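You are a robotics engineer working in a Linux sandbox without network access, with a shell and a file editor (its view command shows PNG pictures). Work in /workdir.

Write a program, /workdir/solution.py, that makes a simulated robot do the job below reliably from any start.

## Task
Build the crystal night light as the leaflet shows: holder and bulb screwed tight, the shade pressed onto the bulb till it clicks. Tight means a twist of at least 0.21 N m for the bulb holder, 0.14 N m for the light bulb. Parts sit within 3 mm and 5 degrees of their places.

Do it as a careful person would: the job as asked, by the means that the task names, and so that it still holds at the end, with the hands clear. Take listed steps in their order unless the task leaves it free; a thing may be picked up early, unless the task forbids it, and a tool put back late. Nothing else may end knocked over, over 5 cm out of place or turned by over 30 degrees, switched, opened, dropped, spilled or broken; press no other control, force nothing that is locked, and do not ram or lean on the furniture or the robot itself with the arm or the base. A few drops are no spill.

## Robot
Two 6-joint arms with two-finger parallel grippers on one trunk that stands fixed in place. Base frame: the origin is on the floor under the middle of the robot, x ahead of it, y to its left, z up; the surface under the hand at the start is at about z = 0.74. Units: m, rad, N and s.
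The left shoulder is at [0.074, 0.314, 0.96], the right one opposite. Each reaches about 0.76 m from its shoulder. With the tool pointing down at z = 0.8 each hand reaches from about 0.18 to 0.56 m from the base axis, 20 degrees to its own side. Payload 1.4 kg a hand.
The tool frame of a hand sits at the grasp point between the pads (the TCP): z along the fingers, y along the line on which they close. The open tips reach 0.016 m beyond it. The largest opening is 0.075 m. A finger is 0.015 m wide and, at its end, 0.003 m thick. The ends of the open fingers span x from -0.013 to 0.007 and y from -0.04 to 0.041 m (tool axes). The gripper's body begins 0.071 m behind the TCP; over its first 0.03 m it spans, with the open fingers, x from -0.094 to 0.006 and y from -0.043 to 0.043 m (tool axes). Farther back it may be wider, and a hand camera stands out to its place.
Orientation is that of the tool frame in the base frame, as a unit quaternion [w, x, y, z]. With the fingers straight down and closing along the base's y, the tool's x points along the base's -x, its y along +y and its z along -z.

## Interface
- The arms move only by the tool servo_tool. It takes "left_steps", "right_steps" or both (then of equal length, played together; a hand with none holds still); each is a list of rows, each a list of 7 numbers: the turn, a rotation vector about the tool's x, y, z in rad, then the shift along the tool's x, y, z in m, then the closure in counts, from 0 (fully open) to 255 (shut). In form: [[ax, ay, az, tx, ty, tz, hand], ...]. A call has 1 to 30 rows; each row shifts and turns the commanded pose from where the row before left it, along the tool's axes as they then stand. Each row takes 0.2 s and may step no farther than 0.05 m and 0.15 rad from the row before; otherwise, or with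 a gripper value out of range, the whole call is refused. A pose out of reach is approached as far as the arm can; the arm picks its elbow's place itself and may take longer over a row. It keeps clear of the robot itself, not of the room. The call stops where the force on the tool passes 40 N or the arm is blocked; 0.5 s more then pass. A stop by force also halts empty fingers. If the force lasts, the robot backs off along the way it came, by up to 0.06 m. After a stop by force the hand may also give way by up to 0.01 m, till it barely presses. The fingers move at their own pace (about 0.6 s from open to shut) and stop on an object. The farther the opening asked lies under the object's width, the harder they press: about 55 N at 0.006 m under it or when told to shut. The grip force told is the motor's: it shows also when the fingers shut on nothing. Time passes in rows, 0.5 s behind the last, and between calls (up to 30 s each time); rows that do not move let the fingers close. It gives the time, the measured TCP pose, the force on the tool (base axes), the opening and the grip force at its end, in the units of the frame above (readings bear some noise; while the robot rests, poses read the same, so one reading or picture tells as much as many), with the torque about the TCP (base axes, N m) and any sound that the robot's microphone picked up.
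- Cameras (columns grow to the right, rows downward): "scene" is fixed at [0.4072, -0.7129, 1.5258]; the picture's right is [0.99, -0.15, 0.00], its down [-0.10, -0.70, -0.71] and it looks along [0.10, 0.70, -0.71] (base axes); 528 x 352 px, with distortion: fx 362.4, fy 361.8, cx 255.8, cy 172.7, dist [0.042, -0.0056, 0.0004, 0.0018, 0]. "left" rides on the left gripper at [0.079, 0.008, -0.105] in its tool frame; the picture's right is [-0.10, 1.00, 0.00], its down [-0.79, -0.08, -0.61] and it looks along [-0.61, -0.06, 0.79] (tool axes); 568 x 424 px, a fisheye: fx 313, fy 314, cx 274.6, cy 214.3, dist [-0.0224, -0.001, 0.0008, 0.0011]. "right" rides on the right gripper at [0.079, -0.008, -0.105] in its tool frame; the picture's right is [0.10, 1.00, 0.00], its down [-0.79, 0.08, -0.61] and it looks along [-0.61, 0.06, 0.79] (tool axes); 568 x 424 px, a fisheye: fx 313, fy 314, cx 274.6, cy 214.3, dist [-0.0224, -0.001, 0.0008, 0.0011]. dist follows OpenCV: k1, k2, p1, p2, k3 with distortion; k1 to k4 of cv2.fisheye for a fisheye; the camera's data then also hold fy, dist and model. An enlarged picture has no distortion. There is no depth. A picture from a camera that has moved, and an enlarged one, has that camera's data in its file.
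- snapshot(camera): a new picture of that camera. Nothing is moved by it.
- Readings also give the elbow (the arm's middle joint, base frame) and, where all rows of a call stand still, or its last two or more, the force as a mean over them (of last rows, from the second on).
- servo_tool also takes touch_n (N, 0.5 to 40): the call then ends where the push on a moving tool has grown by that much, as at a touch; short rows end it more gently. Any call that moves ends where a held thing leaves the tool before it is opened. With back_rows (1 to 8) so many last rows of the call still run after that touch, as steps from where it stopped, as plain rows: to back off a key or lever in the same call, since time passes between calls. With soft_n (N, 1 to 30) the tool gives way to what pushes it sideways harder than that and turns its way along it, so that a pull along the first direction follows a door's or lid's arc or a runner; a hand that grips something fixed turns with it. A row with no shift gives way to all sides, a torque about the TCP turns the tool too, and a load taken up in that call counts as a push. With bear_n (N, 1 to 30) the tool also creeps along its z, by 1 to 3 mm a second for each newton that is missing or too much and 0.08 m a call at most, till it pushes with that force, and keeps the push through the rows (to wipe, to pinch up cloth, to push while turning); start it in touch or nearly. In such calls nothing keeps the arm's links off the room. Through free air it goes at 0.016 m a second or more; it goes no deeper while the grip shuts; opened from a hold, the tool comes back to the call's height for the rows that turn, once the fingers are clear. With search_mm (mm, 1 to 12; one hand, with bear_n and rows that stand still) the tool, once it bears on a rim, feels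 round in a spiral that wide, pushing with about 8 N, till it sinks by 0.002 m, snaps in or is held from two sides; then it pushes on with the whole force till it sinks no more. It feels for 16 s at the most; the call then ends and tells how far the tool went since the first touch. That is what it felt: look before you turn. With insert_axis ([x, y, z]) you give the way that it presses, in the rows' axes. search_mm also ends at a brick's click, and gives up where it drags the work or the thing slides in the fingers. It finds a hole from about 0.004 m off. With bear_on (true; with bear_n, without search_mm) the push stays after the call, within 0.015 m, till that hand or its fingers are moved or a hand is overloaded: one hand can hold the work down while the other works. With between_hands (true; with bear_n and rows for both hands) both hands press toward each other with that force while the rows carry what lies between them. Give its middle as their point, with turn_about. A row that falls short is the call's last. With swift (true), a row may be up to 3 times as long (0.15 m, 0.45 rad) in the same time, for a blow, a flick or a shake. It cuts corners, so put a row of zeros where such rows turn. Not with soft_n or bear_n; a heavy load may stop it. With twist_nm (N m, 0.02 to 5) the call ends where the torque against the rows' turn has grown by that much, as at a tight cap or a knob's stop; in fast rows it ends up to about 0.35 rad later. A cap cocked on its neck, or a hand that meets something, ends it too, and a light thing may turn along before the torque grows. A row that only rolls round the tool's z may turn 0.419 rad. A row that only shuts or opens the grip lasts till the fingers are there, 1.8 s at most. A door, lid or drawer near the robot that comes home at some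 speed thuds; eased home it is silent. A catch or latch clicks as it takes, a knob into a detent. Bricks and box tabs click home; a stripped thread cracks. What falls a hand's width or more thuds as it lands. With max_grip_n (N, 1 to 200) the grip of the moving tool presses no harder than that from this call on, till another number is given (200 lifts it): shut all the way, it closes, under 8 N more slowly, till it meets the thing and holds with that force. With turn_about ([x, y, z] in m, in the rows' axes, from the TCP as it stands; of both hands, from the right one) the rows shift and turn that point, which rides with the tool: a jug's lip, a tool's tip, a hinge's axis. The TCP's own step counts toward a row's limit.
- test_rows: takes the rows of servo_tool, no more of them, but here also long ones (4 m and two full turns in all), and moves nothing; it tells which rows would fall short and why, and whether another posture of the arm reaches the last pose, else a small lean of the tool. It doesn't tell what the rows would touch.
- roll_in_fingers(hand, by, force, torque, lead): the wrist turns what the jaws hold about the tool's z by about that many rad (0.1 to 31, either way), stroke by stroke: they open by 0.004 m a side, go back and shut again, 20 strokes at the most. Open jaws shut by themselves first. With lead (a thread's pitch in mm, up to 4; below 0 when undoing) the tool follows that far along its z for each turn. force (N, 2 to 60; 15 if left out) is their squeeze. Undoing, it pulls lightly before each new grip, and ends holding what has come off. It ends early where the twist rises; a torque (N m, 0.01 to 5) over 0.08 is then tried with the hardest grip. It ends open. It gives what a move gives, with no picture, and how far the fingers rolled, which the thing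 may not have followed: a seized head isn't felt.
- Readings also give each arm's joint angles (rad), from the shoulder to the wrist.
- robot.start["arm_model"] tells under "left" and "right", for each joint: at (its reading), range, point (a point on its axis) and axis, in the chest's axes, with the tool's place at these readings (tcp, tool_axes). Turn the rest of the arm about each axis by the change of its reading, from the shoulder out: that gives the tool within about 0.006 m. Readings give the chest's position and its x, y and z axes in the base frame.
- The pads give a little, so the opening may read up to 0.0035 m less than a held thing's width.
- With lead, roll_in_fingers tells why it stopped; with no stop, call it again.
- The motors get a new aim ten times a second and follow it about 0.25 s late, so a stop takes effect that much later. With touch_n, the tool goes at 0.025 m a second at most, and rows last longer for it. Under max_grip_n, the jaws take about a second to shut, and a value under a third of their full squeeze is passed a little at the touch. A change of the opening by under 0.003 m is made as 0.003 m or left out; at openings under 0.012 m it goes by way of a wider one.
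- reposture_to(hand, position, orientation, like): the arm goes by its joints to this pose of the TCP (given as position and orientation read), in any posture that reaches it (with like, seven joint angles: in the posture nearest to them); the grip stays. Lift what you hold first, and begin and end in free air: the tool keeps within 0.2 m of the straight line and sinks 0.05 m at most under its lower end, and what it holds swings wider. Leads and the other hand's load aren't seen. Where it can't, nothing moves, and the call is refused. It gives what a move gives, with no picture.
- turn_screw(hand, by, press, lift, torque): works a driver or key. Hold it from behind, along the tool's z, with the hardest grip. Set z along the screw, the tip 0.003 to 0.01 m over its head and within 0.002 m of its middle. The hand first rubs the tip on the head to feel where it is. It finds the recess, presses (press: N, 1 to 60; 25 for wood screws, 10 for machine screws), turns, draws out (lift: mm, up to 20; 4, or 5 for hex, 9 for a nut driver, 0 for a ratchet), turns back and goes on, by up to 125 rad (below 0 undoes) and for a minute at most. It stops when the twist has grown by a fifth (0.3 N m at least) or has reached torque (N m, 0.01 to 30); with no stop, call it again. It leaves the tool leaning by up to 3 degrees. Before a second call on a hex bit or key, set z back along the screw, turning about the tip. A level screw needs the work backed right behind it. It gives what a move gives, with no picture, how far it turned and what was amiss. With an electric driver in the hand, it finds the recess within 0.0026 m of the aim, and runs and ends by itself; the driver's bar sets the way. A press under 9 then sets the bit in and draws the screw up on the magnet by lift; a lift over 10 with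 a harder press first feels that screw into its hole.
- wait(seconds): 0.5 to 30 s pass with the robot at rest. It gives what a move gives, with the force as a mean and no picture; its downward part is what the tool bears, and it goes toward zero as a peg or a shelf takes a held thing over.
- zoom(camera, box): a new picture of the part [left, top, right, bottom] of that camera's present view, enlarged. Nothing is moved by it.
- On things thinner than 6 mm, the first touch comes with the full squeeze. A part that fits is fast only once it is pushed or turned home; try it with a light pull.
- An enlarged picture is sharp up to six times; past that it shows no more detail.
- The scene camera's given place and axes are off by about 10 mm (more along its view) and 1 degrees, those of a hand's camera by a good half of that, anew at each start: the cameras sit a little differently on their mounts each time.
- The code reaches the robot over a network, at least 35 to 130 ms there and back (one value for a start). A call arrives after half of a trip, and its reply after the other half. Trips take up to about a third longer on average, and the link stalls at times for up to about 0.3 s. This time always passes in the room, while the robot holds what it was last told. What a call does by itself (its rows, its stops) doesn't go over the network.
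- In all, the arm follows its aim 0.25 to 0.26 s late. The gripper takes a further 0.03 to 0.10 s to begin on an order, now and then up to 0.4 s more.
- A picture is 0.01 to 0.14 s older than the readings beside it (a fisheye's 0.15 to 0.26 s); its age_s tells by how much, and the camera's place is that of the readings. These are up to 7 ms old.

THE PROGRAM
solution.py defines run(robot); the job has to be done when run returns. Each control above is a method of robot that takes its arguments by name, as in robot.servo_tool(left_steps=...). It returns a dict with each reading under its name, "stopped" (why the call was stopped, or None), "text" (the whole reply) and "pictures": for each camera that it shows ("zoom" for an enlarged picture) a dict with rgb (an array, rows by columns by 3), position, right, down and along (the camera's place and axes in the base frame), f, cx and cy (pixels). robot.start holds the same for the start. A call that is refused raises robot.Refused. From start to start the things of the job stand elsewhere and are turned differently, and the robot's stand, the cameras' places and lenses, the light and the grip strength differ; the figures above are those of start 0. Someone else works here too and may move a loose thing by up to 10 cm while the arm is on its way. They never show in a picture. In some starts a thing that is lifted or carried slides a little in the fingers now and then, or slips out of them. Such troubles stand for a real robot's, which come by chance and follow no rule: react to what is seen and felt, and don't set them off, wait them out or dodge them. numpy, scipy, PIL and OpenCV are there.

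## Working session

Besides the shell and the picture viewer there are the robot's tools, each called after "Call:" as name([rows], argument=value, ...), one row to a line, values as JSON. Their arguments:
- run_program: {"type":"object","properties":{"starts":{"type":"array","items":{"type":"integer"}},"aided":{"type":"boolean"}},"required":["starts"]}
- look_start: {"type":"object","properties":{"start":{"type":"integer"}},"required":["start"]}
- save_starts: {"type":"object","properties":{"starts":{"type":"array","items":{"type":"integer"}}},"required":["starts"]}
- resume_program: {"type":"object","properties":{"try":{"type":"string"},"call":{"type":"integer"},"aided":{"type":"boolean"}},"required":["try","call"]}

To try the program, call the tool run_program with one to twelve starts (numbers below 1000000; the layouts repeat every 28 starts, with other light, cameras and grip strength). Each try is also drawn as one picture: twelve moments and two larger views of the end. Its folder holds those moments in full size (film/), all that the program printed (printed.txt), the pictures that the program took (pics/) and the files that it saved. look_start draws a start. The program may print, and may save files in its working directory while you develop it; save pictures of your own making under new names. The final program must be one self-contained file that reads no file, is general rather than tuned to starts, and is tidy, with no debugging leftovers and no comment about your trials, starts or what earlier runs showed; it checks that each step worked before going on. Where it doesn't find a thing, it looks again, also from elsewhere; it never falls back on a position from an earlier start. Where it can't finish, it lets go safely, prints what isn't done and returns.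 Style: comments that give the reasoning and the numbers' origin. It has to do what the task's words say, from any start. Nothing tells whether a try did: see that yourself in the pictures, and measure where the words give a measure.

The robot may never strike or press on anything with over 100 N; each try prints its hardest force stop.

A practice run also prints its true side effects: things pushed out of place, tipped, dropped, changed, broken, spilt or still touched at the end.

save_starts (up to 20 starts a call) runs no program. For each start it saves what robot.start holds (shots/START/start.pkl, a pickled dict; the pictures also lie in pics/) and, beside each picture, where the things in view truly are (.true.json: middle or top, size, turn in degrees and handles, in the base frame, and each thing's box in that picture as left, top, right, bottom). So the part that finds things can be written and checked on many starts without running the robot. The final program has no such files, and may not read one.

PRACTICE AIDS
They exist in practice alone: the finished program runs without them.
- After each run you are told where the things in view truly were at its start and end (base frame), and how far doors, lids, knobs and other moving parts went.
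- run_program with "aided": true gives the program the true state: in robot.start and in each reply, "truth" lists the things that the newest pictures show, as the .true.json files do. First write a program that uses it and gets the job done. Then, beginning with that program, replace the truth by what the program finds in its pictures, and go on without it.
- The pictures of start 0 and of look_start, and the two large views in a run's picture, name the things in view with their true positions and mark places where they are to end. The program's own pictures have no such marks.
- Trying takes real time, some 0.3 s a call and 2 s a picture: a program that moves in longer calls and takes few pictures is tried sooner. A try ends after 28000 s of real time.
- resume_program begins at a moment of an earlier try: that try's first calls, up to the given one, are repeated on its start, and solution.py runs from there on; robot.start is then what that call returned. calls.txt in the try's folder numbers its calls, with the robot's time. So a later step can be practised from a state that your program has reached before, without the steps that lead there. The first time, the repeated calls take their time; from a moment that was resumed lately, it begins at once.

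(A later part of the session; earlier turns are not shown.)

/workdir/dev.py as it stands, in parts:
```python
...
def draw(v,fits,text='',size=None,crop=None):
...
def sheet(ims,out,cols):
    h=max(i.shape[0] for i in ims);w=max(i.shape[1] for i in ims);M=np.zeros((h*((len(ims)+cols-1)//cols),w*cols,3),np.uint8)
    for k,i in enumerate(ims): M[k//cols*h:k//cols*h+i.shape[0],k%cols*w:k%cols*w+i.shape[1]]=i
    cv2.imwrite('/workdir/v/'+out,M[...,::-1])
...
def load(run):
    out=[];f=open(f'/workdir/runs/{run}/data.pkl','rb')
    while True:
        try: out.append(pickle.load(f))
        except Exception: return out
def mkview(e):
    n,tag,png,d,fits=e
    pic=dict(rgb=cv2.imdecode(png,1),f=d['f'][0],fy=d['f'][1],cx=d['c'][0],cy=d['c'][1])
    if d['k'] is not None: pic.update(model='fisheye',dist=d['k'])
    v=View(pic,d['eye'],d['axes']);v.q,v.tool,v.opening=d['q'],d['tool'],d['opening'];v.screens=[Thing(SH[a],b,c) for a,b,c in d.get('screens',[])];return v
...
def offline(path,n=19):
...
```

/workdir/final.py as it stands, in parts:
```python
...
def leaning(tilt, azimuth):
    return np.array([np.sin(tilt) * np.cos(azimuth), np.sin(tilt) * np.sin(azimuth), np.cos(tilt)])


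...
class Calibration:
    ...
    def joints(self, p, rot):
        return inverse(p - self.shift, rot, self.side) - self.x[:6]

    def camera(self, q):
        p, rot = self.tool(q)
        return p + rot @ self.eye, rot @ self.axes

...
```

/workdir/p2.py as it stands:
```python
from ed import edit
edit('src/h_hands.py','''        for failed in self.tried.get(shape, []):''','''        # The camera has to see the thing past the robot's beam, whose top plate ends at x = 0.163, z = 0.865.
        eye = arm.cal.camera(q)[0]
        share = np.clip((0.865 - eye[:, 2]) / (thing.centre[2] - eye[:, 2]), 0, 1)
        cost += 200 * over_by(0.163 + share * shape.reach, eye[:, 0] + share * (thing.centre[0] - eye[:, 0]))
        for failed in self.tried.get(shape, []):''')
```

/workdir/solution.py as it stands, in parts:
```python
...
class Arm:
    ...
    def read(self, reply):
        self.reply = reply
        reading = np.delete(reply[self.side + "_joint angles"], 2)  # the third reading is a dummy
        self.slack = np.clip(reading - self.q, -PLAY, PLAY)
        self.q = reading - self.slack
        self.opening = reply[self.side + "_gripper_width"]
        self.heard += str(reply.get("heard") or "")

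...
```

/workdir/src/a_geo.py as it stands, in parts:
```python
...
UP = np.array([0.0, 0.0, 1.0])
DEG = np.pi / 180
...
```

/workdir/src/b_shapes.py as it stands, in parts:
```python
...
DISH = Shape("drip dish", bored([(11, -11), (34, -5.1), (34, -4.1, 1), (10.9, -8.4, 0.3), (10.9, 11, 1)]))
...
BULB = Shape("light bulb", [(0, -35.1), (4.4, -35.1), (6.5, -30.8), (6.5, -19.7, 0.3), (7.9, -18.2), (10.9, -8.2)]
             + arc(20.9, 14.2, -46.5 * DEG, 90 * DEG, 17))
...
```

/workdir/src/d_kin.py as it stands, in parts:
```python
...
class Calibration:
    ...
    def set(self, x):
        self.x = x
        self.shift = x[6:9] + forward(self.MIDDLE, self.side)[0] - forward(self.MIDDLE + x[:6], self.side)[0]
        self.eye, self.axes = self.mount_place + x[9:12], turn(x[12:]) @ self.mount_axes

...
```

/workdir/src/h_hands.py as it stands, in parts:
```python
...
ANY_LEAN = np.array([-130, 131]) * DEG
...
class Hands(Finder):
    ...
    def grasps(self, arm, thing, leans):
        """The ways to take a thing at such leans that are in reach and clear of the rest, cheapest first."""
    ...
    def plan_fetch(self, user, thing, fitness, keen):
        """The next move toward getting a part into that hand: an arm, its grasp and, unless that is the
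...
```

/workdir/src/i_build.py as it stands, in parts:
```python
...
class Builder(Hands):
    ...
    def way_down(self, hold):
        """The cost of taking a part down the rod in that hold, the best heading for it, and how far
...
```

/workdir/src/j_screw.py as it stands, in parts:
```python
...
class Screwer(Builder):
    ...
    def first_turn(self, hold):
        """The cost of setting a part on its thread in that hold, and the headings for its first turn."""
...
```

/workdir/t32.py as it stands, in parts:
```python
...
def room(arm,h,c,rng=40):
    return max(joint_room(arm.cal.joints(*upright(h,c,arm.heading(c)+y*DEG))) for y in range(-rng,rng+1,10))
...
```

```bash
cd /workdir && PYTHONPATH=. python3 p2.py && cat > t94.py <<'EOF'
from dev import *
for path,S,side in (('056_start78/state8',BULB,'right'),('056_start22/state5',DISH,'left')):
    j=offline(path);T=j.room.things;arm=getattr(j,side);b=T[S]
    if S is BULB: b.axis=leaning(84*DEG,np.arctan2(b.axis[1],b.axis[0]))
    else: b.axis=UP
    print(b.centre,b.axis)
    G=j.grasps(arm,b,ANY_LEAN);seen=set()
    for g in G:
        if g.kind[0] in seen: continue
        seen.add(g.kind[0]);eye=arm.cal.camera(arm.cal.joints(g.p,g.rot))[0]
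        print(g.kind[0],'%.2f'%g.cost,(eye*1000).round(),end=' | ')
    print()
    fit=(lambda h:j.first_turn(h)[0]) if S is BULB else (lambda h:j.way_down(h)[0])
    a,pick,drop=j.plan_fetch(arm,b,fit,True)
    print(a.side,a.cal.camera(a.cal.joints(pick.p,pick.rot))[0]*1000)
EOF
python3 t94.py
```

```text
[ 0.21 -0.31  0.76] [-0.85  0.51  0.1 ]
-105 1.24 [ 162. -281.  886.] | -110 1.33 [ 171. -287.  889.] | -115 1.44 [ 171. -313.  890.] | -100 1.84 [ 163. -259.  881.] | -120 1.94 [ 181. -319.  891.] | -125 2.80 [ 192. -326.  892.] | -95 3.30 [ 156. -256.  879.] | -90 5.59 [ 147. -252.  874.] | -85 8.10 [ 138. -248.  867.] | -80 10.41 [ 128. -245.  859.] | -75 21.88 [ 121. -243.  853.] | 
=== grasp light bulb right shift 3.5995830254552335 (-95, np.int64(1)) 17.48977359541448
right [ 153.12 -254.93  875.6 ]
[0.22 0.26 0.76] [0. 0. 1.]
-15 0.51 [167. 280. 893.] | -10 0.52 [160. 292. 888.] | -25 0.57 [200. 288. 900.] | -20 0.57 [177. 264. 897.] | -5 0.60 [165. 318. 882.] | -30 0.66 [209. 280. 902.] | 0 1.25 [168. 335. 873.] | -35 1.28 [213. 270. 903.] | -40 2.23 [226. 271. 903.] | 5 2.43 [163. 341. 869.] | 30 3.67 [247. 392. 819.] | 25 6.02 [246. 387. 832.] | 10 6.14 [224. 367. 862.] | 15 6.91 [224. 375. 853.] | 20 8.02 [224. 383. 843.] | 35 8.83 [224. 400. 806.] | 40 9.41 [224. 403. 794.] | 
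=== grasp drip dish left shift 0.6343846898876434 (-10, np.int64(2)) 9.999999999990342
left [160.09 292.41 888.05]
```

```bash
cd /workdir && sed -n 340,382p runs/056_start78/log.txt | cut -c1-170
```

```text
821    TRUTH t foot [379 -30 838] t0 y120; holder [378 -30 942] t0 y-119;
  STOP stopped in row 5 (right hand): the torque grew by the amount asked; the commanded pose is now the measured one
825   stroke 0.42 2.92 [-1.4 -1.3 -1.6] 0.0291 -0.01 0 -0.02 None
825    TRUTH t foot [378 -30 838] t0 y120; holder [378 -30 942] t0 y-122;
836 ##### STEP 8 call 579 cpu 102
847 #178 t bulb 0.81/1.00 inspect [ 2.4 -0.3 -0.8] 82.36 2.058
847   margin 0.6551 [0.81, 0.15] 82.36
847 === grasp light bulb right shift 2.205 (-85, np.int64(0)) 5.397
847    TRUTH t bulb [ 215 -306  758] t84 y63;
847 opening 0.014
851 #179 t bulb 0.48/1.00 measure [ 0.6  0.1 -1.7] 1.096
851 TROUBLE the light bulb is not where it was
857 LOCATE light bulb
860 #180 t bulb 0.80/1.00 new [ 213.8 -305.4  758.7] 82.68 0.09931 0.7508 0.56
860    TRUTH t bulb [ 215 -306  758] t84 y63;
866 #183 t bulb 0.79/1.00 inspect [ 1.3 -1.3 -0.9] 81.69 1.443
866   margin 0.6446 [0.79, 0.15] 81.69
866 === grasp light bulb right shift 2.874 (-95, np.int64(0)) 14.28
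866    TRUTH t bulb [ 215 -306  758] t84 y63;
866 opening 0.02
870 #184 t bulb 0.70/1.00 measure [-2.2  1.   1.8] 1.605
871 #185 t bulb 0.69/1.00 measure [-0.5  0.3 -0.8] 0.4192
873 #186 t bulb 0.28/1.00 measure [ 1.9 -0.4  1.9] 2.899
873 TROUBLE the light bulb is not where it was
879 LOCATE light bulb
881 #187 t bulb 0.77/1.00 new [ 213.  -306.2  758.3] 79.76 0.4701 0.6328 0.56
881    TRUTH t bulb [ 215 -306  758] t84 y63;
888 #190 t bulb 0.79/1.00 inspect [ 1.7 -1.6 -0.6] 82.19 2.621
888   margin 0.6468 [0.79, 0.15] 82.19
888 === grasp light bulb right shift 2.361 (-105, np.int64(1)) 27.31
888    TRUTH t bulb [ 215 -306  758] t84 y63;
888 opening 0.02
892 #191 t bulb 0.69/1.00 measure [-1.9  2.3  2.5] 0.7135
893 #192 t bulb 0.59/1.00 measure [ 1.   0.1 -0.3] 0.6033
896 #193 t bulb 0.17/0.91 measure [2.5 9.  3.6] 27.92
896 TROUBLE the light bulb is not where it was
902 LOCATE light bulb
904 #194 t bulb 0.77/1.00 new [ 213.6 -306.3  758.3] 80.99 0.1959 0.7341 0.56
904    TRUTH t bulb [ 215 -306  758] t84 y63;
910 #197 t bulb 0.80/1.00 inspect [ 2.5 -0.8 -0.9] 81.58 1.248
910   margin 0.6494 [0.8, 0.15] 81.58
910 === grasp light bulb right shift 4.356 (-95, np.int64(0)) 14.4
910    TRUTH t bulb [ 215 -306  758] t84 y63;
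```

```bash
cd /workdir && cat > t95.py <<'EOF'
from dev import *
D=load('056_start78');ims=[]
for e in D:
    if e[0] in (179,184,185,186,191,192,193,199,200):
        v=mkview(e);ims.append(draw(v,[],'#%d eye %s'%(e[0],(v.eye*1000).round()),330))
        print(e[0],v.eye*1000)
sheet(ims,'a.png',5)
EOF
python3 t95.py
```

```text
179 [ 137.68 -262.01  908.87]
184 [ 148.4  -269.86  920.12]
185 [ 148.47 -268.13  912.66]
186 [ 147.53 -267.77  882.13]
191 [ 149.25 -316.18  924.57]
192 [ 146.23 -314.66  918.03]
193 [ 144.53 -313.71  885.72]
199 [ 149.39 -268.34  912.81]
200 [ 150.07 -268.    880.4 ]
```

View /workdir/v/a.png

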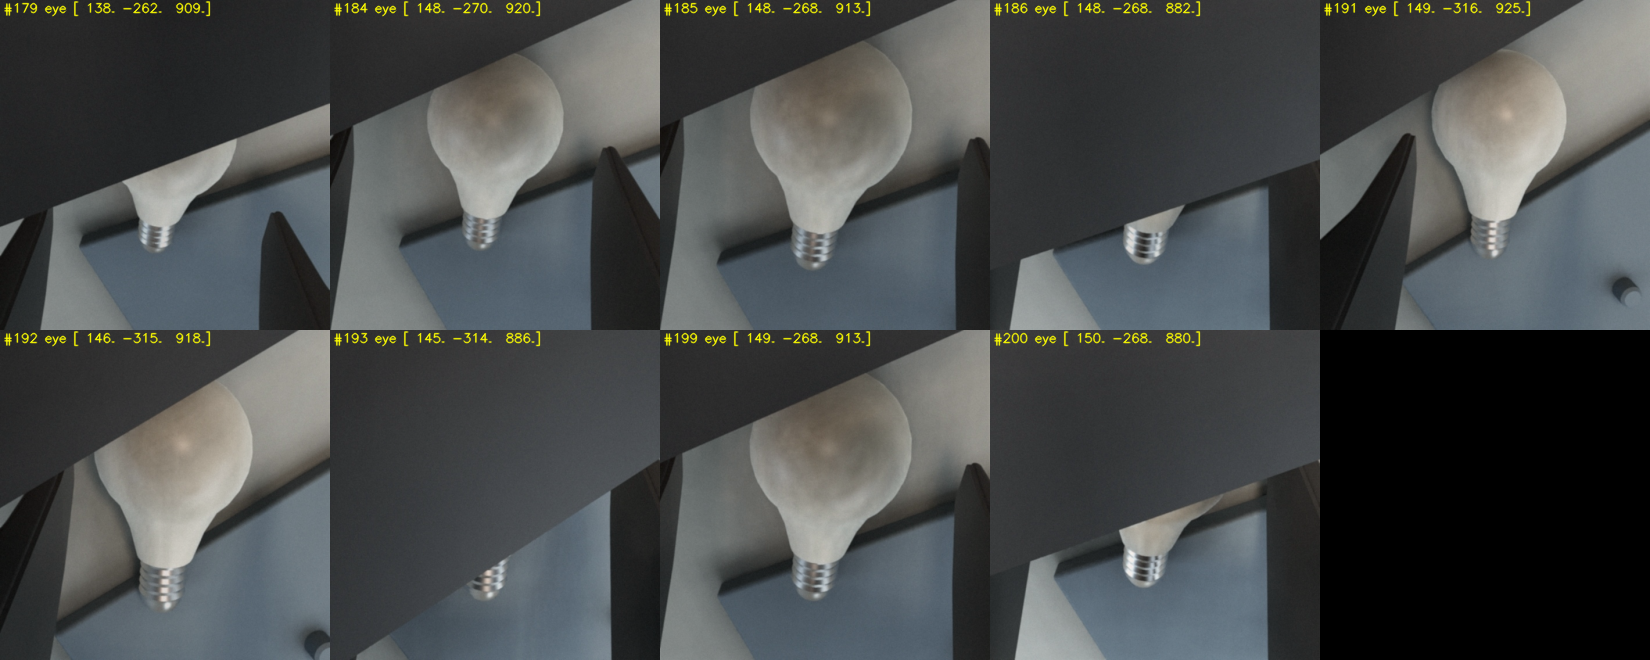

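```bash
cd /workdir && sed -i 's/cost += 200 \* over_by(0.163 + share \* shape.reach/cost += 600 * over_by(0.165 + share * shape.reach/; s/whose top plate ends at x = 0.163, z = 0.865/whose top plate ends at x = 0.165, z = 0.865/' src/h_hands.py && python3 t94.py && time python3 t41.py 1 13 2>&1 | tail -12
```

```text
[ 0.21 -0.31  0.76] [-0.85  0.51  0.1 ]
-110 1.33 [ 171. -287.  889.] | -105 1.34 [ 163. -282.  887.] | -115 1.44 [ 171. -313.  890.] | -120 1.94 [ 181. -319.  891.] | -100 2.01 [ 164. -259.  882.] | -125 2.80 [ 192. -326.  892.] | -95 5.88 [ 157. -256.  880.] | -90 12.00 [ 148. -252.  875.] | -85 18.71 [ 138. -249.  868.] | -80 25.13 [ 130. -245.  861.] | -75 39.79 [ 121. -243.  853.] | 
=== grasp light bulb right shift 2.113159036415457 (-105, np.int64(2)) 21.304170704062418
right [ 163.25 -282.26  887.39]
[0.22 0.26 0.76] [0. 0. 1.]
-15 0.51 [167. 280. 893.] | -10 0.55 [166. 302. 888.] | -25 0.57 [200. 288. 900.] | -20 0.57 [177. 264. 897.] | -5 0.60 [165. 318. 882.] | -30 0.66 [209. 280. 902.] | 0 1.25 [168. 335. 873.] | -35 1.28 [213. 270. 903.] | -40 2.23 [226. 271. 903.] | 5 2.49 [176. 350. 867.] | 30 3.67 [247. 392. 819.] | 25 6.02 [246. 387. 832.] | 10 6.14 [224. 367. 862.] | 15 6.91 [224. 375. 853.] | 20 8.02 [224. 383. 843.] | 35 8.83 [224. 400. 806.] | 40 9.41 [224. 403. 794.] | 
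=== grasp drip dish left shift 0.6343846898876434 (-10, np.int64(2)) 9.999999999990342
left [165.78 302.11 888.05]
--- 1
   end 10 t 498 calls 271 cpu 11
--- 13
   end 10 t 487 calls 262 cpu 10
real	0m23.051s
user	0m22.960s
sys	0m0.099s
```

```bash
cd /workdir && cat mk.sh && ./mk.sh e26 && python3 -c "import ast;ast.parse(open('solution.py').read())"
```

```text
#!/bin/sh
export LC_ALL=C; cd /workdir; cat src/[a-w]*_*.py src/x2.py src/$1.py > solution.py; python3 -m py_compile solution.py
```

Call:
run_program(starts=[54,78,81,109,106,22,400,401,402,403,404,405], aided=true)

```text
start 54: the program ran to its end; ended at 1276 s after 892 calls; force stops 0; side effects: none; picture: runs/057_start54/film.png
truly, at the start (base frame, m): night light foot middle [0.562, -0.026, 0.838], turned 164.0 degrees; bronze collar middle [0.6, 0.307, 0.754], turned 176.0 degrees; large crystal ball middle [0.513, 0.268, 0.769], turned -143.0 degrees; brass bead middle [0.641, 0.412, 0.746], turned 70.0 degrees; small crystal ball middle [0.492, 0.161, 0.764], turned -163.0 degrees; drip dish middle [0.36, 0.253, 0.759], turned 53.0 degrees; candle sleeve middle [0.441, 0.273, 0.767], turned 67.0 degrees; bulb holder middle [0.43, -0.35, 0.763], turned 7.0 degrees; light bulb middle [0.446, -0.227, 0.764], turned -65.0 degrees; small lampshade middle [0.573, -0.269, 0.795], turned 15.0 degrees; lampshade board middle [0.482, -0.277, 0.751], turned -109.0 degrees; folded blue t-shirt middle [0.515, -0.709, 0.771], turned -89.0 degrees; crystal ball board middle [0.497, 0.219, 0.749], turned -70.0 degrees; folded blue t-shirt middle [0.525, -0.705, 0.75], turned -91.0 degrees
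truly, at the end (base frame, m): night light foot middle [0.399, -0.055, 0.838], turned 166.0 degrees; bronze collar middle [0.399, -0.055, 0.77], turned 141.0 degrees; large crystal ball middle [0.399, -0.055, 0.797], turned 145.0 degrees; brass bead middle [0.398, -0.055, 0.824], turned 10.0 degrees; small crystal ball middle [0.398, -0.055, 0.846], turned 160.0 degrees; drip dish middle [0.399, -0.055, 0.874], turned -40.0 degrees; candle sleeve middle [0.399, -0.055, 0.904], turned 19.0 degrees; bulb holder middle [0.399, -0.055, 0.942], turned -47.0 degrees; light bulb middle [0.399, -0.055, 0.98], turned 144.0 degrees; small lampshade middle [0.399, -0.055, 1.006], turned 104.0 degrees; lampshade board middle [0.482, -0.277, 0.751], turned -109.0 degrees; crystal ball board middle [0.497, 0.219, 0.749], turned -70.0 degrees; folded blue t-shirt middle [0.515, -0.709, 0.771], turned -89.0 degrees; folded blue t-shirt middle [0.525, -0.705, 0.75], turned -91.0 degrees

start 78: the program ran to its end; ended at 1252 s after 845 calls; force stops 0; side effects: none; picture: runs/057_start78/film.png
truly, at the start (base frame, m): night light foot middle [0.415, -0.006, 0.838], turned 122.0 degrees; bronze collar middle [0.476, 0.468, 0.752], turned -121.0 degrees; large crystal ball middle [0.309, 0.244, 0.769], turned 5.0 degrees; brass bead middle [0.401, 0.225, 0.751], turned -33.0 degrees; small crystal ball middle [0.318, 0.362, 0.764], turned 90.0 degrees; drip dish middle [0.218, 0.266, 0.759], turned 176.0 degrees; candle sleeve middle [0.391, 0.436, 0.767], turned -173.0 degrees; bulb holder middle [0.223, -0.346, 0.759], turned 155.0 degrees; light bulb middle [0.214, -0.307, 0.758], turned 63.0 degrees; small lampshade middle [0.441, -0.321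, 0.795], turned -79.0 degrees; crystal ball board middle [0.342, 0.351, 0.749], turned -90.0 degrees; lampshade board middle [0.37, -0.239, 0.751], turned -91.0 degrees; folded blue t-shirt middle [0.365, -0.66, 0.771], turned -89.0 degrees; folded blue t-shirt middle [0.375, -0.655, 0.75], turned -91.0 degrees; night light leaflet middle [0.661, 0.142, 0.873], turned -71.0 degrees
truly, at the end (base frame, m): night light foot middle [0.379, -0.036, 0.838], turned 123.0 degrees; bronze collar middle [0.379, -0.037, 0.77], turned 149.0 degrees; large crystal ball middle [0.379, -0.036, 0.797], turned 25.0 degrees; drip dish middle [0.379, -0.037, 0.874], turned 140.0 degrees; candle sleeve middle [0.379, -0.036, 0.904], turned 142.0 degrees; bulb holder middle [0.379, -0.036, 0.942], turned -116.0 degrees; light bulb middle [0.379, -0.036, 0.98], turned 23.0 degrees; small lampshade middle [0.379, -0.036, 1.006], turned -82.0 degrees; crystal ball board middle [0.343, 0.354, 0.749], turned -90.0 degrees; folded blue t-shirt middle [0.365, -0.66, 0.771], turned -89.0 degrees; folded blue t-shirt middle [0.375, -0.655, 0.75], turned -91.0 degrees; lampshade board middle [0.37, -0.239, 0.751], turned -91.0 degrees

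start 81: the program ran to its end; ended at 1092 s after 749 calls; force stops 0; side effects: none; picture: runs/057_start81/film.png
truly, at the start (base frame, m): night light foot middle [0.473, 0.016, 0.838], turned 55.0 degrees; bronze collar middle [0.639, 0.315, 0.753], turned -104.0 degrees; large crystal ball middle [0.511, 0.344, 0.769], turned -164.0 degrees; brass bead middle [0.522, 0.274, 0.754], turned 14.0 degrees; small crystal ball middle [0.388, 0.249, 0.764], turned -112.0 degrees; drip dish middle [0.646, 0.409, 0.754], turned 107.0 degrees; candle sleeve middle [0.543, 0.174, 0.767], turned 93.0 degrees; bulb holder middle [0.437, -0.288, 0.763], turned 56.0 degrees; light bulb middle [0.381, -0.416, 0.761], turned 176.0 degrees; small lampshade middle [0.582, -0.194, 0.793], turned 35.0 degrees; lampshade board middle [0.486, -0.293, 0.751], turned -91.0 degrees; crystal ball board middle [0.508, 0.27, 0.749], turned -85.0 degrees
truly, at the end (base frame, m): night light foot middle [0.385, -0.031, 0.838], turned 48.0 degrees; bronze collar middle [0.385, -0.032, 0.77], turned -172.0 degrees; large crystal ball middle [0.385, -0.032, 0.797], turned 129.0 degrees; brass bead middle [0.385, -0.032, 0.824], turned -40.0 degrees; small crystal ball middle [0.386, -0.031, 0.846], turned -161.0 degrees; drip dish middle [0.385, -0.032, 0.874], turned 21.0 degrees; candle sleeve middle [0.385, -0.032, 0.904], turned 51.0 degrees; bulb holder middle [0.385, -0.031, 0.942], turned 171.0 degrees; light bulb middle [0.385, -0.031, 0.98], turned 156.0 degrees; small lampshade middle [0.385, -0.031, 1.006], turned -25.0 degrees; lampshade board middle [0.486, -0.293, 0.751], turned -91.0 degrees; crystal ball board middle [0.507, 0.27, 0.749],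 turned -85.0 degrees; folded blue t-shirt middle [0.515, -0.71, 0.771], turned -89.0 degrees; folded blue t-shirt middle [0.525, -0.706, 0.75], turned -91.0 degrees

start 109: the program ran to its end; ended at 1090 s after 758 calls; force stops 0; side effects: none; picture: runs/057_start109/film.png
truly, at the start (base frame, m): night light foot middle [0.473, 0.017, 0.838], turned 55.0 degrees; bronze collar middle [0.639, 0.315, 0.753], turned -104.0 degrees; large crystal ball middle [0.511, 0.344, 0.769], turned -164.0 degrees; brass bead middle [0.522, 0.274, 0.754], turned 14.0 degrees; small crystal ball middle [0.388, 0.25, 0.764], turned -112.0 degrees; drip dish middle [0.645, 0.409, 0.754], turned 107.0 degrees; candle sleeve middle [0.543, 0.174, 0.767], turned 93.0 degrees; bulb holder middle [0.437, -0.288, 0.763], turned 56.0 degrees; light bulb middle [0.381, -0.416, 0.761], turned 176.0 degrees; small lampshade middle [0.582, -0.194, 0.793], turned 35.0 degrees; lampshade board middle [0.486, -0.293, 0.751], turned -91.0 degrees; folded blue t-shirt middle [0.515, -0.709, 0.771], turned -89.0 degrees; folded blue t-shirt middle [0.525, -0.705, 0.75], turned -91.0 degrees; crystal ball board middle [0.508, 0.271, 0.749], turned -85.0 degrees
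truly, at the end (base frame, m): night light foot middle [0.4, -0.052, 0.838], turned 49.0 degrees; bronze collar middle [0.4, -0.052, 0.77], turned 168.0 degrees; large crystal ball middle [0.4, -0.053, 0.797], turned 140.0 degrees; brass bead middle [0.4, -0.053, 0.824], turned 20.0 degrees; small crystal ball middle [0.4, -0.053, 0.846], turned -160.0 degrees; drip dish middle [0.401, -0.053, 0.874], turned 23.0 degrees; candle sleeve middle [0.4, -0.052, 0.904], turned 56.0 degrees; bulb holder middle [0.4, -0.052, 0.942], turned 162.0 degrees; light bulb middle [0.4, -0.052, 0.98], turned 141.0 degrees; small lampshade middle [0.4, -0.052, 1.006], turned 73.0 degrees; lampshade board middle [0.486, -0.293, 0.751], turned -91.0 degrees; crystal ball board middle [0.509, 0.271, 0.749], turned -85.0 degrees; folded blue t-shirt middle [0.515, -0.709, 0.771], turned -89.0 degrees; folded blue t-shirt middle [0.525, -0.705, 0.75], turned -91.0 degrees

start 106: the program ran to its end; ended at 1184 s after 794 calls; force stops 0; side effects: none; picture: runs/057_start106/film.png
truly, at the start (base frame, m): night light foot middle [0.415, -0.006, 0.838], turned 122.0 degrees; bronze collar middle [0.476, 0.468, 0.752], turned -121.0 degrees; large crystal ball middle [0.309, 0.244, 0.769], turned 5.0 degrees; brass bead middle [0.401, 0.225, 0.751], turned -33.0 degrees; small crystal ball middle [0.318, 0.362, 0.764], turned 90.0 degrees; drip dish middle [0.218, 0.266, 0.759], turned 176.0 degrees; candle sleeve middle [0.391, 0.436, 0.767], turned -173.0 degrees; bulb holder middle [0.223, -0.346, 0.759], turned 155.0 degrees; light bulb middle [0.214, -0.307, 0.758], turned 63.0 degrees; small lampshade middle [0.441, -0.321, 0.795], turned -79.0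 degrees; lampshade board middle [0.37, -0.239, 0.751], turned -91.0 degrees; crystal ball board middle [0.343, 0.351, 0.749], turned -90.0 degrees; folded blue t-shirt middle [0.365, -0.66, 0.771], turned -89.0 degrees; folded blue t-shirt middle [0.375, -0.656, 0.75], turned -91.0 degrees; night light leaflet middle [0.661, 0.142, 0.873], turned -71.0 degrees
truly, at the end (base frame, m): night light foot middle [0.386, -0.038, 0.838], turned 122.0 degrees; bronze collar middle [0.386, -0.038, 0.77], turned 160.0 degrees; large crystal ball middle [0.386, -0.038, 0.797], turned -2.0 degrees; candle sleeve middle [0.386, -0.038, 0.904], turned 146.0 degrees; bulb holder middle [0.386, -0.038, 0.942], turned -103.0 degrees; light bulb middle [0.386, -0.038, 0.98], turned 26.0 degrees; small lampshade middle [0.386, -0.038, 1.006], turned -85.0 degrees; crystal ball board middle [0.343, 0.351, 0.749], turned -90.0 degrees; folded blue t-shirt middle [0.365, -0.66, 0.771], turned -88.0 degrees; folded blue t-shirt middle [0.375, -0.656, 0.75], turned -91.0 degrees; lampshade board middle [0.37, -0.239, 0.751], turned -91.0 degrees

start 22: the program ran to its end; ended at 1215 s after 798 calls; force stops 0; side effects: none; picture: runs/057_start22/film.png
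truly, at the start (base frame, m): night light foot middle [0.415, -0.006, 0.838], turned 122.0 degrees; bronze collar middle [0.476, 0.468, 0.752], turned -121.0 degrees; large crystal ball middle [0.309, 0.244, 0.769], turned 5.0 degrees; brass bead middle [0.401, 0.225, 0.751], turned -33.0 degrees; small crystal ball middle [0.318, 0.362, 0.764], turned 90.0 degrees; drip dish middle [0.218, 0.266, 0.759], turned 176.0 degrees; candle sleeve middle [0.391, 0.436, 0.767], turned -173.0 degrees; bulb holder middle [0.223, -0.346, 0.759], turned 155.0 degrees; light bulb middle [0.214, -0.307, 0.758], turned 63.0 degrees; small lampshade middle [0.441, -0.321, 0.795], turned -79.0 degrees; crystal ball board middle [0.342, 0.351, 0.749], turned -90.0 degrees; lampshade board middle [0.37, -0.239, 0.751], turned -91.0 degrees; folded blue t-shirt middle [0.365, -0.66, 0.771], turned -89.0 degrees; folded blue t-shirt middle [0.375, -0.655, 0.75], turned -91.0 degrees; night light leaflet middle [0.661, 0.142, 0.873], turned -71.0 degrees
truly, at the end (base frame, m): night light foot middle [0.385, -0.034, 0.838], turned 122.0 degrees; bronze collar middle [0.385, -0.034, 0.77], turned 161.0 degrees; large crystal ball middle [0.385, -0.034, 0.797], turned -93.0 degrees; drip dish middle [0.385, -0.034, 0.874], turned 157.0 degrees; candle sleeve middle [0.385, -0.034, 0.904], turned 149.0 degrees; bulb holder middle [0.385, -0.034, 0.942], turned -120.0 degrees; light bulb middle [0.385, -0.034, 0.98], turned 12.0 degrees; small lampshade middle [0.385, -0.034, 1.006], turned 11.0 degrees; crystal ball board middle [0.343, 0.351, 0.749], turned -90.0 degrees; folded blue t-shirt middle [0.365, -0.66, 0.771], turned -89.0 degrees; folded blue t-shirt middle [0.375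, -0.655, 0.75], turned -91.0 degrees; lampshade board middle [0.37, -0.239, 0.751], turned -91.0 degrees

start 400: the program ran to its end; ended at 1100 s after 736 calls; force stops 0; side effects: none; picture: runs/057_start400/film.png
truly, at the start (base frame, m): night light foot middle [0.53, 0.094, 0.838], turned -116.0 degrees; bronze collar middle [0.535, 0.335, 0.754], turned -47.0 degrees; large crystal ball middle [0.451, 0.425, 0.769], turned -22.0 degrees; brass bead middle [0.399, 0.214, 0.754], turned 62.0 degrees; small crystal ball middle [0.368, 0.277, 0.764], turned -73.0 degrees; drip dish middle [0.275, 0.381, 0.757], turned -95.0 degrees; candle sleeve middle [0.541, 0.259, 0.767], turned 160.0 degrees; bulb holder middle [0.282, -0.124, 0.763], turned -94.0 degrees; light bulb middle [0.416, -0.092, 0.764], turned 97.0 degrees; small lampshade middle [0.416, -0.19, 0.795], turned -22.0 degrees; crystal ball board middle [0.416, 0.314, 0.749], turned -87.0 degrees; lampshade board middle [0.39, -0.127, 0.751], turned -95.0 degrees; folded blue t-shirt middle [0.415, -0.66, 0.771], turned -89.0 degrees; folded blue t-shirt middle [0.425, -0.655, 0.75], turned -91.0 degrees
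truly, at the end (base frame, m): night light foot middle [0.308, 0.069, 0.838], turned -123.0 degrees; bronze collar middle [0.309, 0.069, 0.77], turned -123.0 degrees; large crystal ball middle [0.308, 0.069, 0.797], turned -136.0 degrees; brass bead middle [0.308, 0.068, 0.824], turned -2.0 degrees; small crystal ball middle [0.308, 0.069, 0.846], turned -120.0 degrees; drip dish middle [0.309, 0.069, 0.874], turned -88.0 degrees; candle sleeve middle [0.309, 0.069, 0.904], turned 117.0 degrees; bulb holder middle [0.308, 0.069, 0.942], turned -141.0 degrees; light bulb middle [0.308, 0.069, 0.98], turned -168.0 degrees; small lampshade middle [0.308, 0.069, 1.006], turned -35.0 degrees; crystal ball board middle [0.416, 0.314, 0.749], turned -87.0 degrees; folded blue t-shirt middle [0.415, -0.66, 0.771], turned -89.0 degrees; folded blue t-shirt middle [0.425, -0.655, 0.75], turned -91.0 degrees; lampshade board middle [0.39, -0.127, 0.751], turned -95.0 degrees

start 401: the program ran to its end; ended at 1142 s after 762 calls; force stops 0; side effects: none; picture: runs/057_start401/film.png
truly, at the start (base frame, m): night light foot middle [0.33, -0.121, 0.838], turned -75.0 degrees; bronze collar middle [0.461, 0.168, 0.754], turned 0.0 degrees; large crystal ball middle [0.458, 0.239, 0.769], turned -45.0 degrees; brass bead middle [0.409, 0.056, 0.746], turned 2.0 degrees; small crystal ball middle [0.27, 0.201, 0.764], turned -24.0 degrees; drip dish middle [0.485, 0.061, 0.753], turned -40.0 degrees; candle sleeve middle [0.432, 0.347, 0.751], turned -178.0 degrees; bulb holder middle [0.235, -0.482, 0.763], turned 166.0 degrees; light bulb middle [0.451, -0.458, 0.764], turned 154.0 degrees; small lampshade middle [0.489, -0.246, 0.791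], turned -83.0 degrees; crystal ball board middle [0.344, 0.201, 0.749], turned -90.0 degrees; lampshade board middle [0.35, -0.37, 0.751], turned -90.0 degrees; night light leaflet middle [0.703, -0.006, 0.873], turned -87.0 degrees
truly, at the end (base frame, m): night light foot middle [0.326, -0.103, 0.838], turned -84.0 degrees; bronze collar middle [0.326, -0.103, 0.77], turned -78.0 degrees; large crystal ball middle [0.326, -0.103, 0.797], turned -104.0 degrees; brass bead middle [0.326, -0.103, 0.824], turned -20.0 degrees; small crystal ball middle [0.326, -0.103, 0.846], turned -20.0 degrees; drip dish middle [0.327, -0.103, 0.874], turned -76.0 degrees; candle sleeve middle [0.326, -0.103, 0.904], turned 131.0 degrees; bulb holder middle [0.326, -0.103, 0.942], turned 179.0 degrees; light bulb middle [0.326, -0.103, 0.98], turned 154.0 degrees; small lampshade middle [0.326, -0.103, 1.006], turned -13.0 degrees; lampshade board middle [0.35, -0.37, 0.751], turned -90.0 degrees; crystal ball board middle [0.342, 0.201, 0.749], turned -90.0 degrees; folded blue t-shirt middle [0.365, -0.81, 0.771], turned -89.0 degrees; folded blue t-shirt middle [0.375, -0.806, 0.75], turned -91.0 degrees

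start 402: the program ran to its end; ended at 659 s after 566 calls; force stops 0; side effects: none; picture: runs/057_start402/film.png
truly, at the start (base frame, m): night light foot middle [0.409, -0.141, 0.838], turned -23.0 degrees; bronze collar middle [0.556, 0.257, 0.754], turned 80.0 degrees; large crystal ball middle [0.335, 0.447, 0.761], turned 161.0 degrees; brass bead middle [0.452, 0.098, 0.754], turned 104.0 degrees; small crystal ball middle [0.536, 0.376, 0.756], turned -12.0 degrees; drip dish middle [0.313, 0.204, 0.752], turned -69.0 degrees; candle sleeve middle [0.434, 0.224, 0.767], turned 102.0 degrees; bulb holder middle [0.331, -0.446, 0.763], turned 122.0 degrees; light bulb middle [0.382, -0.365, 0.764], turned -34.0 degrees; small lampshade middle [0.497, -0.439, 0.795], turned -51.0 degrees; crystal ball board middle [0.473, 0.193, 0.749], turned -86.0 degrees; lampshade board middle [0.452, -0.371, 0.751], turned -99.0 degrees; night light leaflet middle [0.744, 0.03, 0.873], turned -90.0 degrees; folded blue t-shirt middle [0.465, -0.81, 0.771], turned -89.0 degrees
truly, at the end (base frame, m): night light foot middle [0.364, -0.091, 0.838], turned -16.0 degrees; bronze collar middle [0.365, -0.092, 0.77], turned 35.0 degrees; large crystal ball middle [0.364, -0.091, 0.797], turned 53.0 degrees; brass bead middle [0.364, -0.091, 0.824], turned 82.0 degrees; small crystal ball middle [0.364, -0.092, 0.846], turned -70.0 degrees; drip dish middle [0.364, -0.091, 0.874], turned -170.0 degrees; candle sleeve middle [0.365, -0.091, 0.904], turned 51.0 degrees; bulb holder middle [0.427, -0.4, 0.763], turned -107.0 degrees; light bulb middle [0.381, -0.366, 0.764], turned -34.0 degrees; small lampshade middle [0.498, -0.44, 0.795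], turned -51.0 degrees; lampshade board middle [0.452, -0.371, 0.751], turned -99.0 degrees; crystal ball board middle [0.473, 0.193, 0.749], turned -86.0 degrees
Stopped, because the bulb holder is not where it was. Not done: screw the bulb holder tight; screw the light bulb tight; press the shade on.

start 403: the program ran to its end; ended at 1010 s after 688 calls; force stops 0; side effects: none; picture: runs/057_start403/film.png
truly, at the start (base frame, m): night light foot middle [0.378, -0.013, 0.838], turned -154.0 degrees; bronze collar middle [0.313, 0.156, 0.752], turned 87.0 degrees; large crystal ball middle [0.38, 0.376, 0.769], turned 69.0 degrees; brass bead middle [0.507, 0.383, 0.754], turned 167.0 degrees; small crystal ball middle [0.501, 0.203, 0.764], turned -78.0 degrees; drip dish middle [0.268, 0.347, 0.759], turned -67.0 degrees; candle sleeve middle [0.26, 0.174, 0.767], turned 7.0 degrees; bulb holder middle [0.344, -0.391, 0.763], turned 24.0 degrees; light bulb middle [0.38, -0.221, 0.764], turned 64.0 degrees; small lampshade middle [0.51, -0.23, 0.794], turned 69.0 degrees; crystal ball board middle [0.382, 0.282, 0.749], turned -90.0 degrees; lampshade board middle [0.386, -0.286, 0.751], turned -96.0 degrees
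truly, at the end (base frame, m): night light foot middle [0.376, -0.013, 0.838], turned -158.0 degrees; bronze collar middle [0.377, -0.013, 0.77], turned 116.0 degrees; large crystal ball middle [0.376, -0.014, 0.797], turned 24.0 degrees; brass bead middle [0.376, -0.014, 0.824], turned 115.0 degrees; small crystal ball middle [0.376, -0.014, 0.846], turned -152.0 degrees; drip dish middle [0.376, -0.014, 0.874], turned -65.0 degrees; candle sleeve middle [0.376, -0.014, 0.904], turned 56.0 degrees; bulb holder middle [0.376, -0.013, 0.942], turned -144.0 degrees; light bulb middle [0.376, -0.013, 0.98], turned 165.0 degrees; small lampshade middle [0.376, -0.013, 1.006], turned 146.0 degrees; lampshade board middle [0.386, -0.286, 0.751], turned -96.0 degrees; crystal ball board middle [0.383, 0.282, 0.749], turned -90.0 degrees; folded blue t-shirt middle [0.415, -0.71, 0.771], turned -89.0 degrees; folded blue t-shirt middle [0.425, -0.705, 0.75], turned -91.0 degrees

start 404: the program ran to its end; ended at 1084 s after 725 calls; force stops 0; side effects: none; picture: runs/057_start404/film.png
truly, at the start (base frame, m): night light foot middle [0.576, -0.055, 0.838], turned 19.0 degrees; bronze collar middle [0.321, 0.304, 0.752], turned 84.0 degrees; large crystal ball middle [0.429, 0.246, 0.769], turned -98.0 degrees; brass bead middle [0.576, 0.176, 0.754], turned 83.0 degrees; small crystal ball middle [0.344, 0.473, 0.756], turned -74.0 degrees; drip dish middle [0.595, 0.242, 0.756], turned -168.0 degrees; candle sleeve middle [0.412, 0.376, 0.767], turned 3.0 degrees; bulb holder middle [0.359, -0.321, 0.763], turned 91.0 degrees; light bulb middle [0.319, -0.241, 0.764], turned -1.0 degrees; small lampshade middle [0.482, -0.326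, 0.795], turned -159.0 degrees; crystal ball board middle [0.457, 0.281, 0.749], turned -93.0 degrees; lampshade board middle [0.451, -0.311, 0.751], turned -82.0 degrees
truly, at the end (base frame, m): night light foot middle [0.394, -0.055, 0.838], turned 19.0 degrees; bronze collar middle [0.394, -0.055, 0.77], turned 21.0 degrees; large crystal ball middle [0.393, -0.055, 0.797], turned -131.0 degrees; brass bead middle [0.394, -0.055, 0.824], turned 43.0 degrees; small crystal ball middle [0.393, -0.055, 0.846], turned -161.0 degrees; drip dish middle [0.394, -0.055, 0.874], turned 127.0 degrees; candle sleeve middle [0.394, -0.055, 0.904], turned -64.0 degrees; bulb holder middle [0.394, -0.055, 0.942], turned -171.0 degrees; small lampshade middle [0.394, -0.055, 1.006], turned -164.0 degrees; lampshade board middle [0.451, -0.311, 0.751], turned -82.0 degrees; crystal ball board middle [0.457, 0.281, 0.749], turned -93.0 degrees; folded blue t-shirt middle [0.465, -0.71, 0.771], turned -89.0 degrees; folded blue t-shirt middle [0.475, -0.706, 0.75], turned -91.0 degrees

start 405: the program ran to its end; ended at 1158 s after 739 calls; force stops 0; side effects: none; picture: runs/057_start405/film.png
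truly, at the start (base frame, m): night light foot middle [0.453, 0.129, 0.838], turned 5.0 degrees; bronze collar middle [0.302, 0.461, 0.754], turned -56.0 degrees; large crystal ball middle [0.454, 0.389, 0.769], turned -50.0 degrees; brass bead middle [0.536, 0.308, 0.754], turned -95.0 degrees; small crystal ball middle [0.376, 0.29, 0.764], turned 48.0 degrees; drip dish middle [0.523, 0.49, 0.759], turned 13.0 degrees; candle sleeve middle [0.404, 0.495, 0.767], turned 79.0 degrees; bulb holder middle [0.283, -0.166, 0.763], turned 19.0 degrees; light bulb middle [0.266, -0.089, 0.764], turned -28.0 degrees; small lampshade middle [0.407, -0.034, 0.794], turned 159.0 degrees; crystal ball board middle [0.416, 0.409, 0.749], turned -81.0 degrees; lampshade board middle [0.374, -0.165, 0.751], turned -86.0 degrees
truly, at the end (base frame, m): night light foot middle [0.297, 0.07, 0.838], turned -9.0 degrees; bronze collar middle [0.297, 0.069, 0.77], turned 161.0 degrees; large crystal ball middle [0.297, 0.07, 0.797], turned -138.0 degrees; brass bead middle [0.297, 0.07, 0.824], turned -164.0 degrees; small crystal ball middle [0.297, 0.07, 0.846], turned -4.0 degrees; drip dish middle [0.297, 0.07, 0.874], turned -69.0 degrees; candle sleeve middle [0.297, 0.07, 0.904], turned -20.0 degrees; bulb holder middle [0.297, 0.07, 0.942], turned -151.0 degrees; light bulb middle [0.297, 0.07, 0.98], turned 118.0 degrees; small lampshade middle [0.297, 0.07, 1.006], turned 174.0 degrees; crystal ball board middle [0.416, 0.409, 0.749], turned -81.0 degrees; folded blue t-shirt middle [0.415, -0.61, 0.771], turned -89.0 degrees; folded blue t-shirt middle [0.425, -0.606, 0.75], turned -91.0 degrees; lampshade board middle [0.374, -0.165, 0.751], turned -86.0 degrees
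```

```bash
cd /workdir; for d in runs/057_start*; do echo "== $d"; grep -h "TROUBLE\|LOCATE\|SET ASIDE\|UNEXP" $d/log.txt | cut -c1-110 | head -20; done; awk '/STEP 7/{f=1} f' runs/057_start402/log.txt | cut -c1-150 | head -70
```

```text
== runs/057_start106
225 TROUBLE the large crystal ball has not gone onto the rod
== runs/057_start109
128 TROUBLE a pose is out of the left arm's reach
270 TROUBLE the brass bead is not where it was
270 LOCATE brass bead
312 TROUBLE the brass bead is not where it was
312 LOCATE brass bead
== runs/057_start22
== runs/057_start400
== runs/057_start401
293 TROUBLE the small crystal ball is not squarely between the fingers
466 TROUBLE the candle sleeve has not gone onto the rod
486 TROUBLE the candle sleeve has not gone onto the rod
486 SET ASIDE candle sleeve
== runs/057_start402
185 TROUBLE the large crystal ball is not where it was
190 LOCATE large crystal ball
481 TROUBLE the bulb holder is not where it was
481 LOCATE bulb holder
513 TROUBLE the bulb holder is not where it was
513 LOCATE bulb holder
536 TROUBLE the bulb holder is not where it was
541 LOCATE bulb holder
566 TROUBLE the bulb holder is not where it was
571 LOCATE bulb holder
594 TROUBLE the bulb holder is not where it was
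599 LOCATE bulb holder
622 TROUBLE the bulb holder is not where it was
628 LOCATE bulb holder
650 TROUBLE the bulb holder is not where it was
== runs/057_start403
290 TROUBLE the small crystal ball is not where it was
290 LOCATE small crystal ball
== runs/057_start404
== runs/057_start405
== runs/057_start54
503 TROUBLE the bulb holder is not where it was
503 LOCATE bulb holder
868 TROUBLE the light bulb is not where it was
873 LOCATE light bulb
== runs/057_start78
115 TROUBLE the night light foot is not where it was
115 LOCATE night light foot
== runs/057_start81
488 TROUBLE the bulb holder has not gone onto its thread
506 TROUBLE the bulb holder has not gone onto its thread
510 SET ASIDE bulb holder
453 ##### STEP 7 call 390 cpu 75
462 #134 holder 0.82/1.00 inspect [ 6.2 -3.2  1.6] 89.84 3.689
462   margin 0.2916 [0.82, 0.53] 89.84
462 === grasp bulb holder right  1.418 (85, np.int64(0)) 4.843
462    TRUTH holder [ 331 -446  763] t90 y122;
462 opening 0.02
466 #135 holder 0.82/1.00 measure [-2.5  1.8 -0.3] 1.064
467 #136 holder 0.85/1.00 measure [ 2.3 -0.5 -0.8] 0.4801
469 #137 holder 0.86/1.00 measure [ 0.2 -0.3  0.1] 0.04657
473 at grasp [-0.8 -0.5 -0.2]
475 gripped 0.0297 11.6
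476 #138 holder 0.85/0.97 hold [ 1.1 -0.2  0.2] 0.4189 [ 0.8 -0.2  2.9] 85.23 0.2891
476 set_on 85.23 69.54 -0.4649
  STOP stopped in row 7 (right hand): the held thing left the tool; the commanded pose is now the measured one
481 TROUBLE the bulb holder is not where it was
481 LOCATE bulb holder
484 #139 holder 0.40/1.00 new [ 383.1 -299.5  750.4] 85.26 -13.23 0.5976 0.56
484 #140 holder 0.39/1.00 new [ 407.5 -397.   757.6] 87.94 -5.436 0.5818 0.56
488 #142 holder 0.22/1.00 new [ 387.7 -301.7  742.2] 1.768 -24.53 0.6991 0.56
488 #144 holder 0.16/1.00 comb [ 490.7 -275.5  732.2]
488 #145 holder 0.40/1.00 comb [ 390.1 -300.3  745.4]
488 #146 holder 0.40/0.52 comb [ 426.9 -407.2  749.1]
488 #147 holder 0.42/1.00 comb [ 433.7 -266.4  751.5]
488 #148 holder 0.25/0.96 comb [ 340.1 -350.2  763.7]
488 #149 holder 0.46/1.00 comb [ 354.2 -243.   813.9]
499 #150 holder 0.72/1.00 new [ 424.8 -400.   764.7] 90.47 2.011 0.7273 0.56
499 #151 holder 0.32/1.00 new [ 384.1 -304.7  754.4] 2.562 -12.49 0.6734 0.7505
499    TRUTH holder [ 427 -400  763] t90 y-107;
504 #154 holder 0.75/1.00 inspect [ 5.4 -0.6  1.1] 91.35 1.415
504   margin 0.2025 [0.75, 0.55] 91.35
504 === grasp bulb holder right shift 1.862 (-40, np.int64(1)) 51.35
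504    TRUTH holder [ 427 -400  763] t90 y-107;
504 opening 0.032
513 #155 holder 0.73/0.26 measure [-4.9  7.2 -4.3] 18.73
513 TROUBLE the bulb holder is not where it was
513 LOCATE bulb holder
523 #156 holder 0.68/1.00 new [ 424.9 -400.4  762.9] 90 0.3797 0.7552 0.56
523 #157 holder 0.33/1.00 new [ 385.5 -294.2  751.9] 95.14 -12.27 0.6833 0.7104
523    TRUTH holder [ 427 -400  763] t90 y-107;
528 #160 holder 0.80/1.00 inspect [ 4.5 -0.6  3.4] 90.85 1.385
528   margin 0.2255 [0.8, 0.57] 90.85
528 === grasp bulb holder right shift 3.515 (-40, np.int64(4)) 50.85
528    TRUTH holder [ 427 -400  763] t90 y-107;
528 opening 0.032
534 #161 holder 0.71/0.66 measure [ 4.2 -3.9 -1.4] 0.6423
536 #162 holder 0.76/0.30 measure [ 0.1  0.4 -0.2] 0.5494
536 TROUBLE the bulb holder is not where it was
541 LOCATE bulb holder
552 #163 holder 0.77/1.00 new [ 424.1 -401.1  766.1] 90.54 3.416 0.7877 0.56
552 #164 holder 0.34/1.00 new [ 385.8 -293.7  751.4] 93.86 -12.36 0.7101 0.7976
552    TRUTH holder [ 427 -400  763] t90 y-107;
557 #167 holder 0.77/1.00 inspect [ 5.9 -0.5  0. ] 91.05 0.5898
557   margin 0.2435 [0.77, 0.52] 91.05
557 === grasp bulb holder right shift 5.066 (-40, np.int64(4)) 51.05
557    TRUTH holder [ 427 -400  763] t90 y-107;
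557 opening 0.032
563 #168 holder 0.63/0.60 measure [ 4.4 -3.7 -1.3] 0.6362
566 #169 holder 0.73/0.32 measure [-0.1 -0.1 -0.4] 1.839
566 TROUBLE the bulb holder is not where it was
571 LOCATE bulb holder
581 #170 holder 0.69/1.00 new [ 425.  -400.1  763.5] 90.03 0.9599 0.7638 0.56
581 #171 holder 0.32/1.00 new [ 384.  -305.1  756.1] 0.9045 -10.51 0.6994 0.7184
581    TRUTH holder [ 427 -400  763] t90 y-107;
586 #174 holder 0.76/1.00 inspect [ 4.7 -0.3  2.7] 91.14 1.453
586   margin 0.2027 [0.76, 0.56] 91.14
586 === grasp bulb holder right shift 6.591 (-40, np.int64(4)) 51.15
586    TRUTH holder [ 427 -400  763] t90 y-107;
586 opening 0.032
592 #175 holder 0.74/0.61 measure [ 4.6 -4.  -1.6] 0.8546
594 #176 holder 0.77/0.27 measure [ 0.1  0.3 -0.7] 1.91
```

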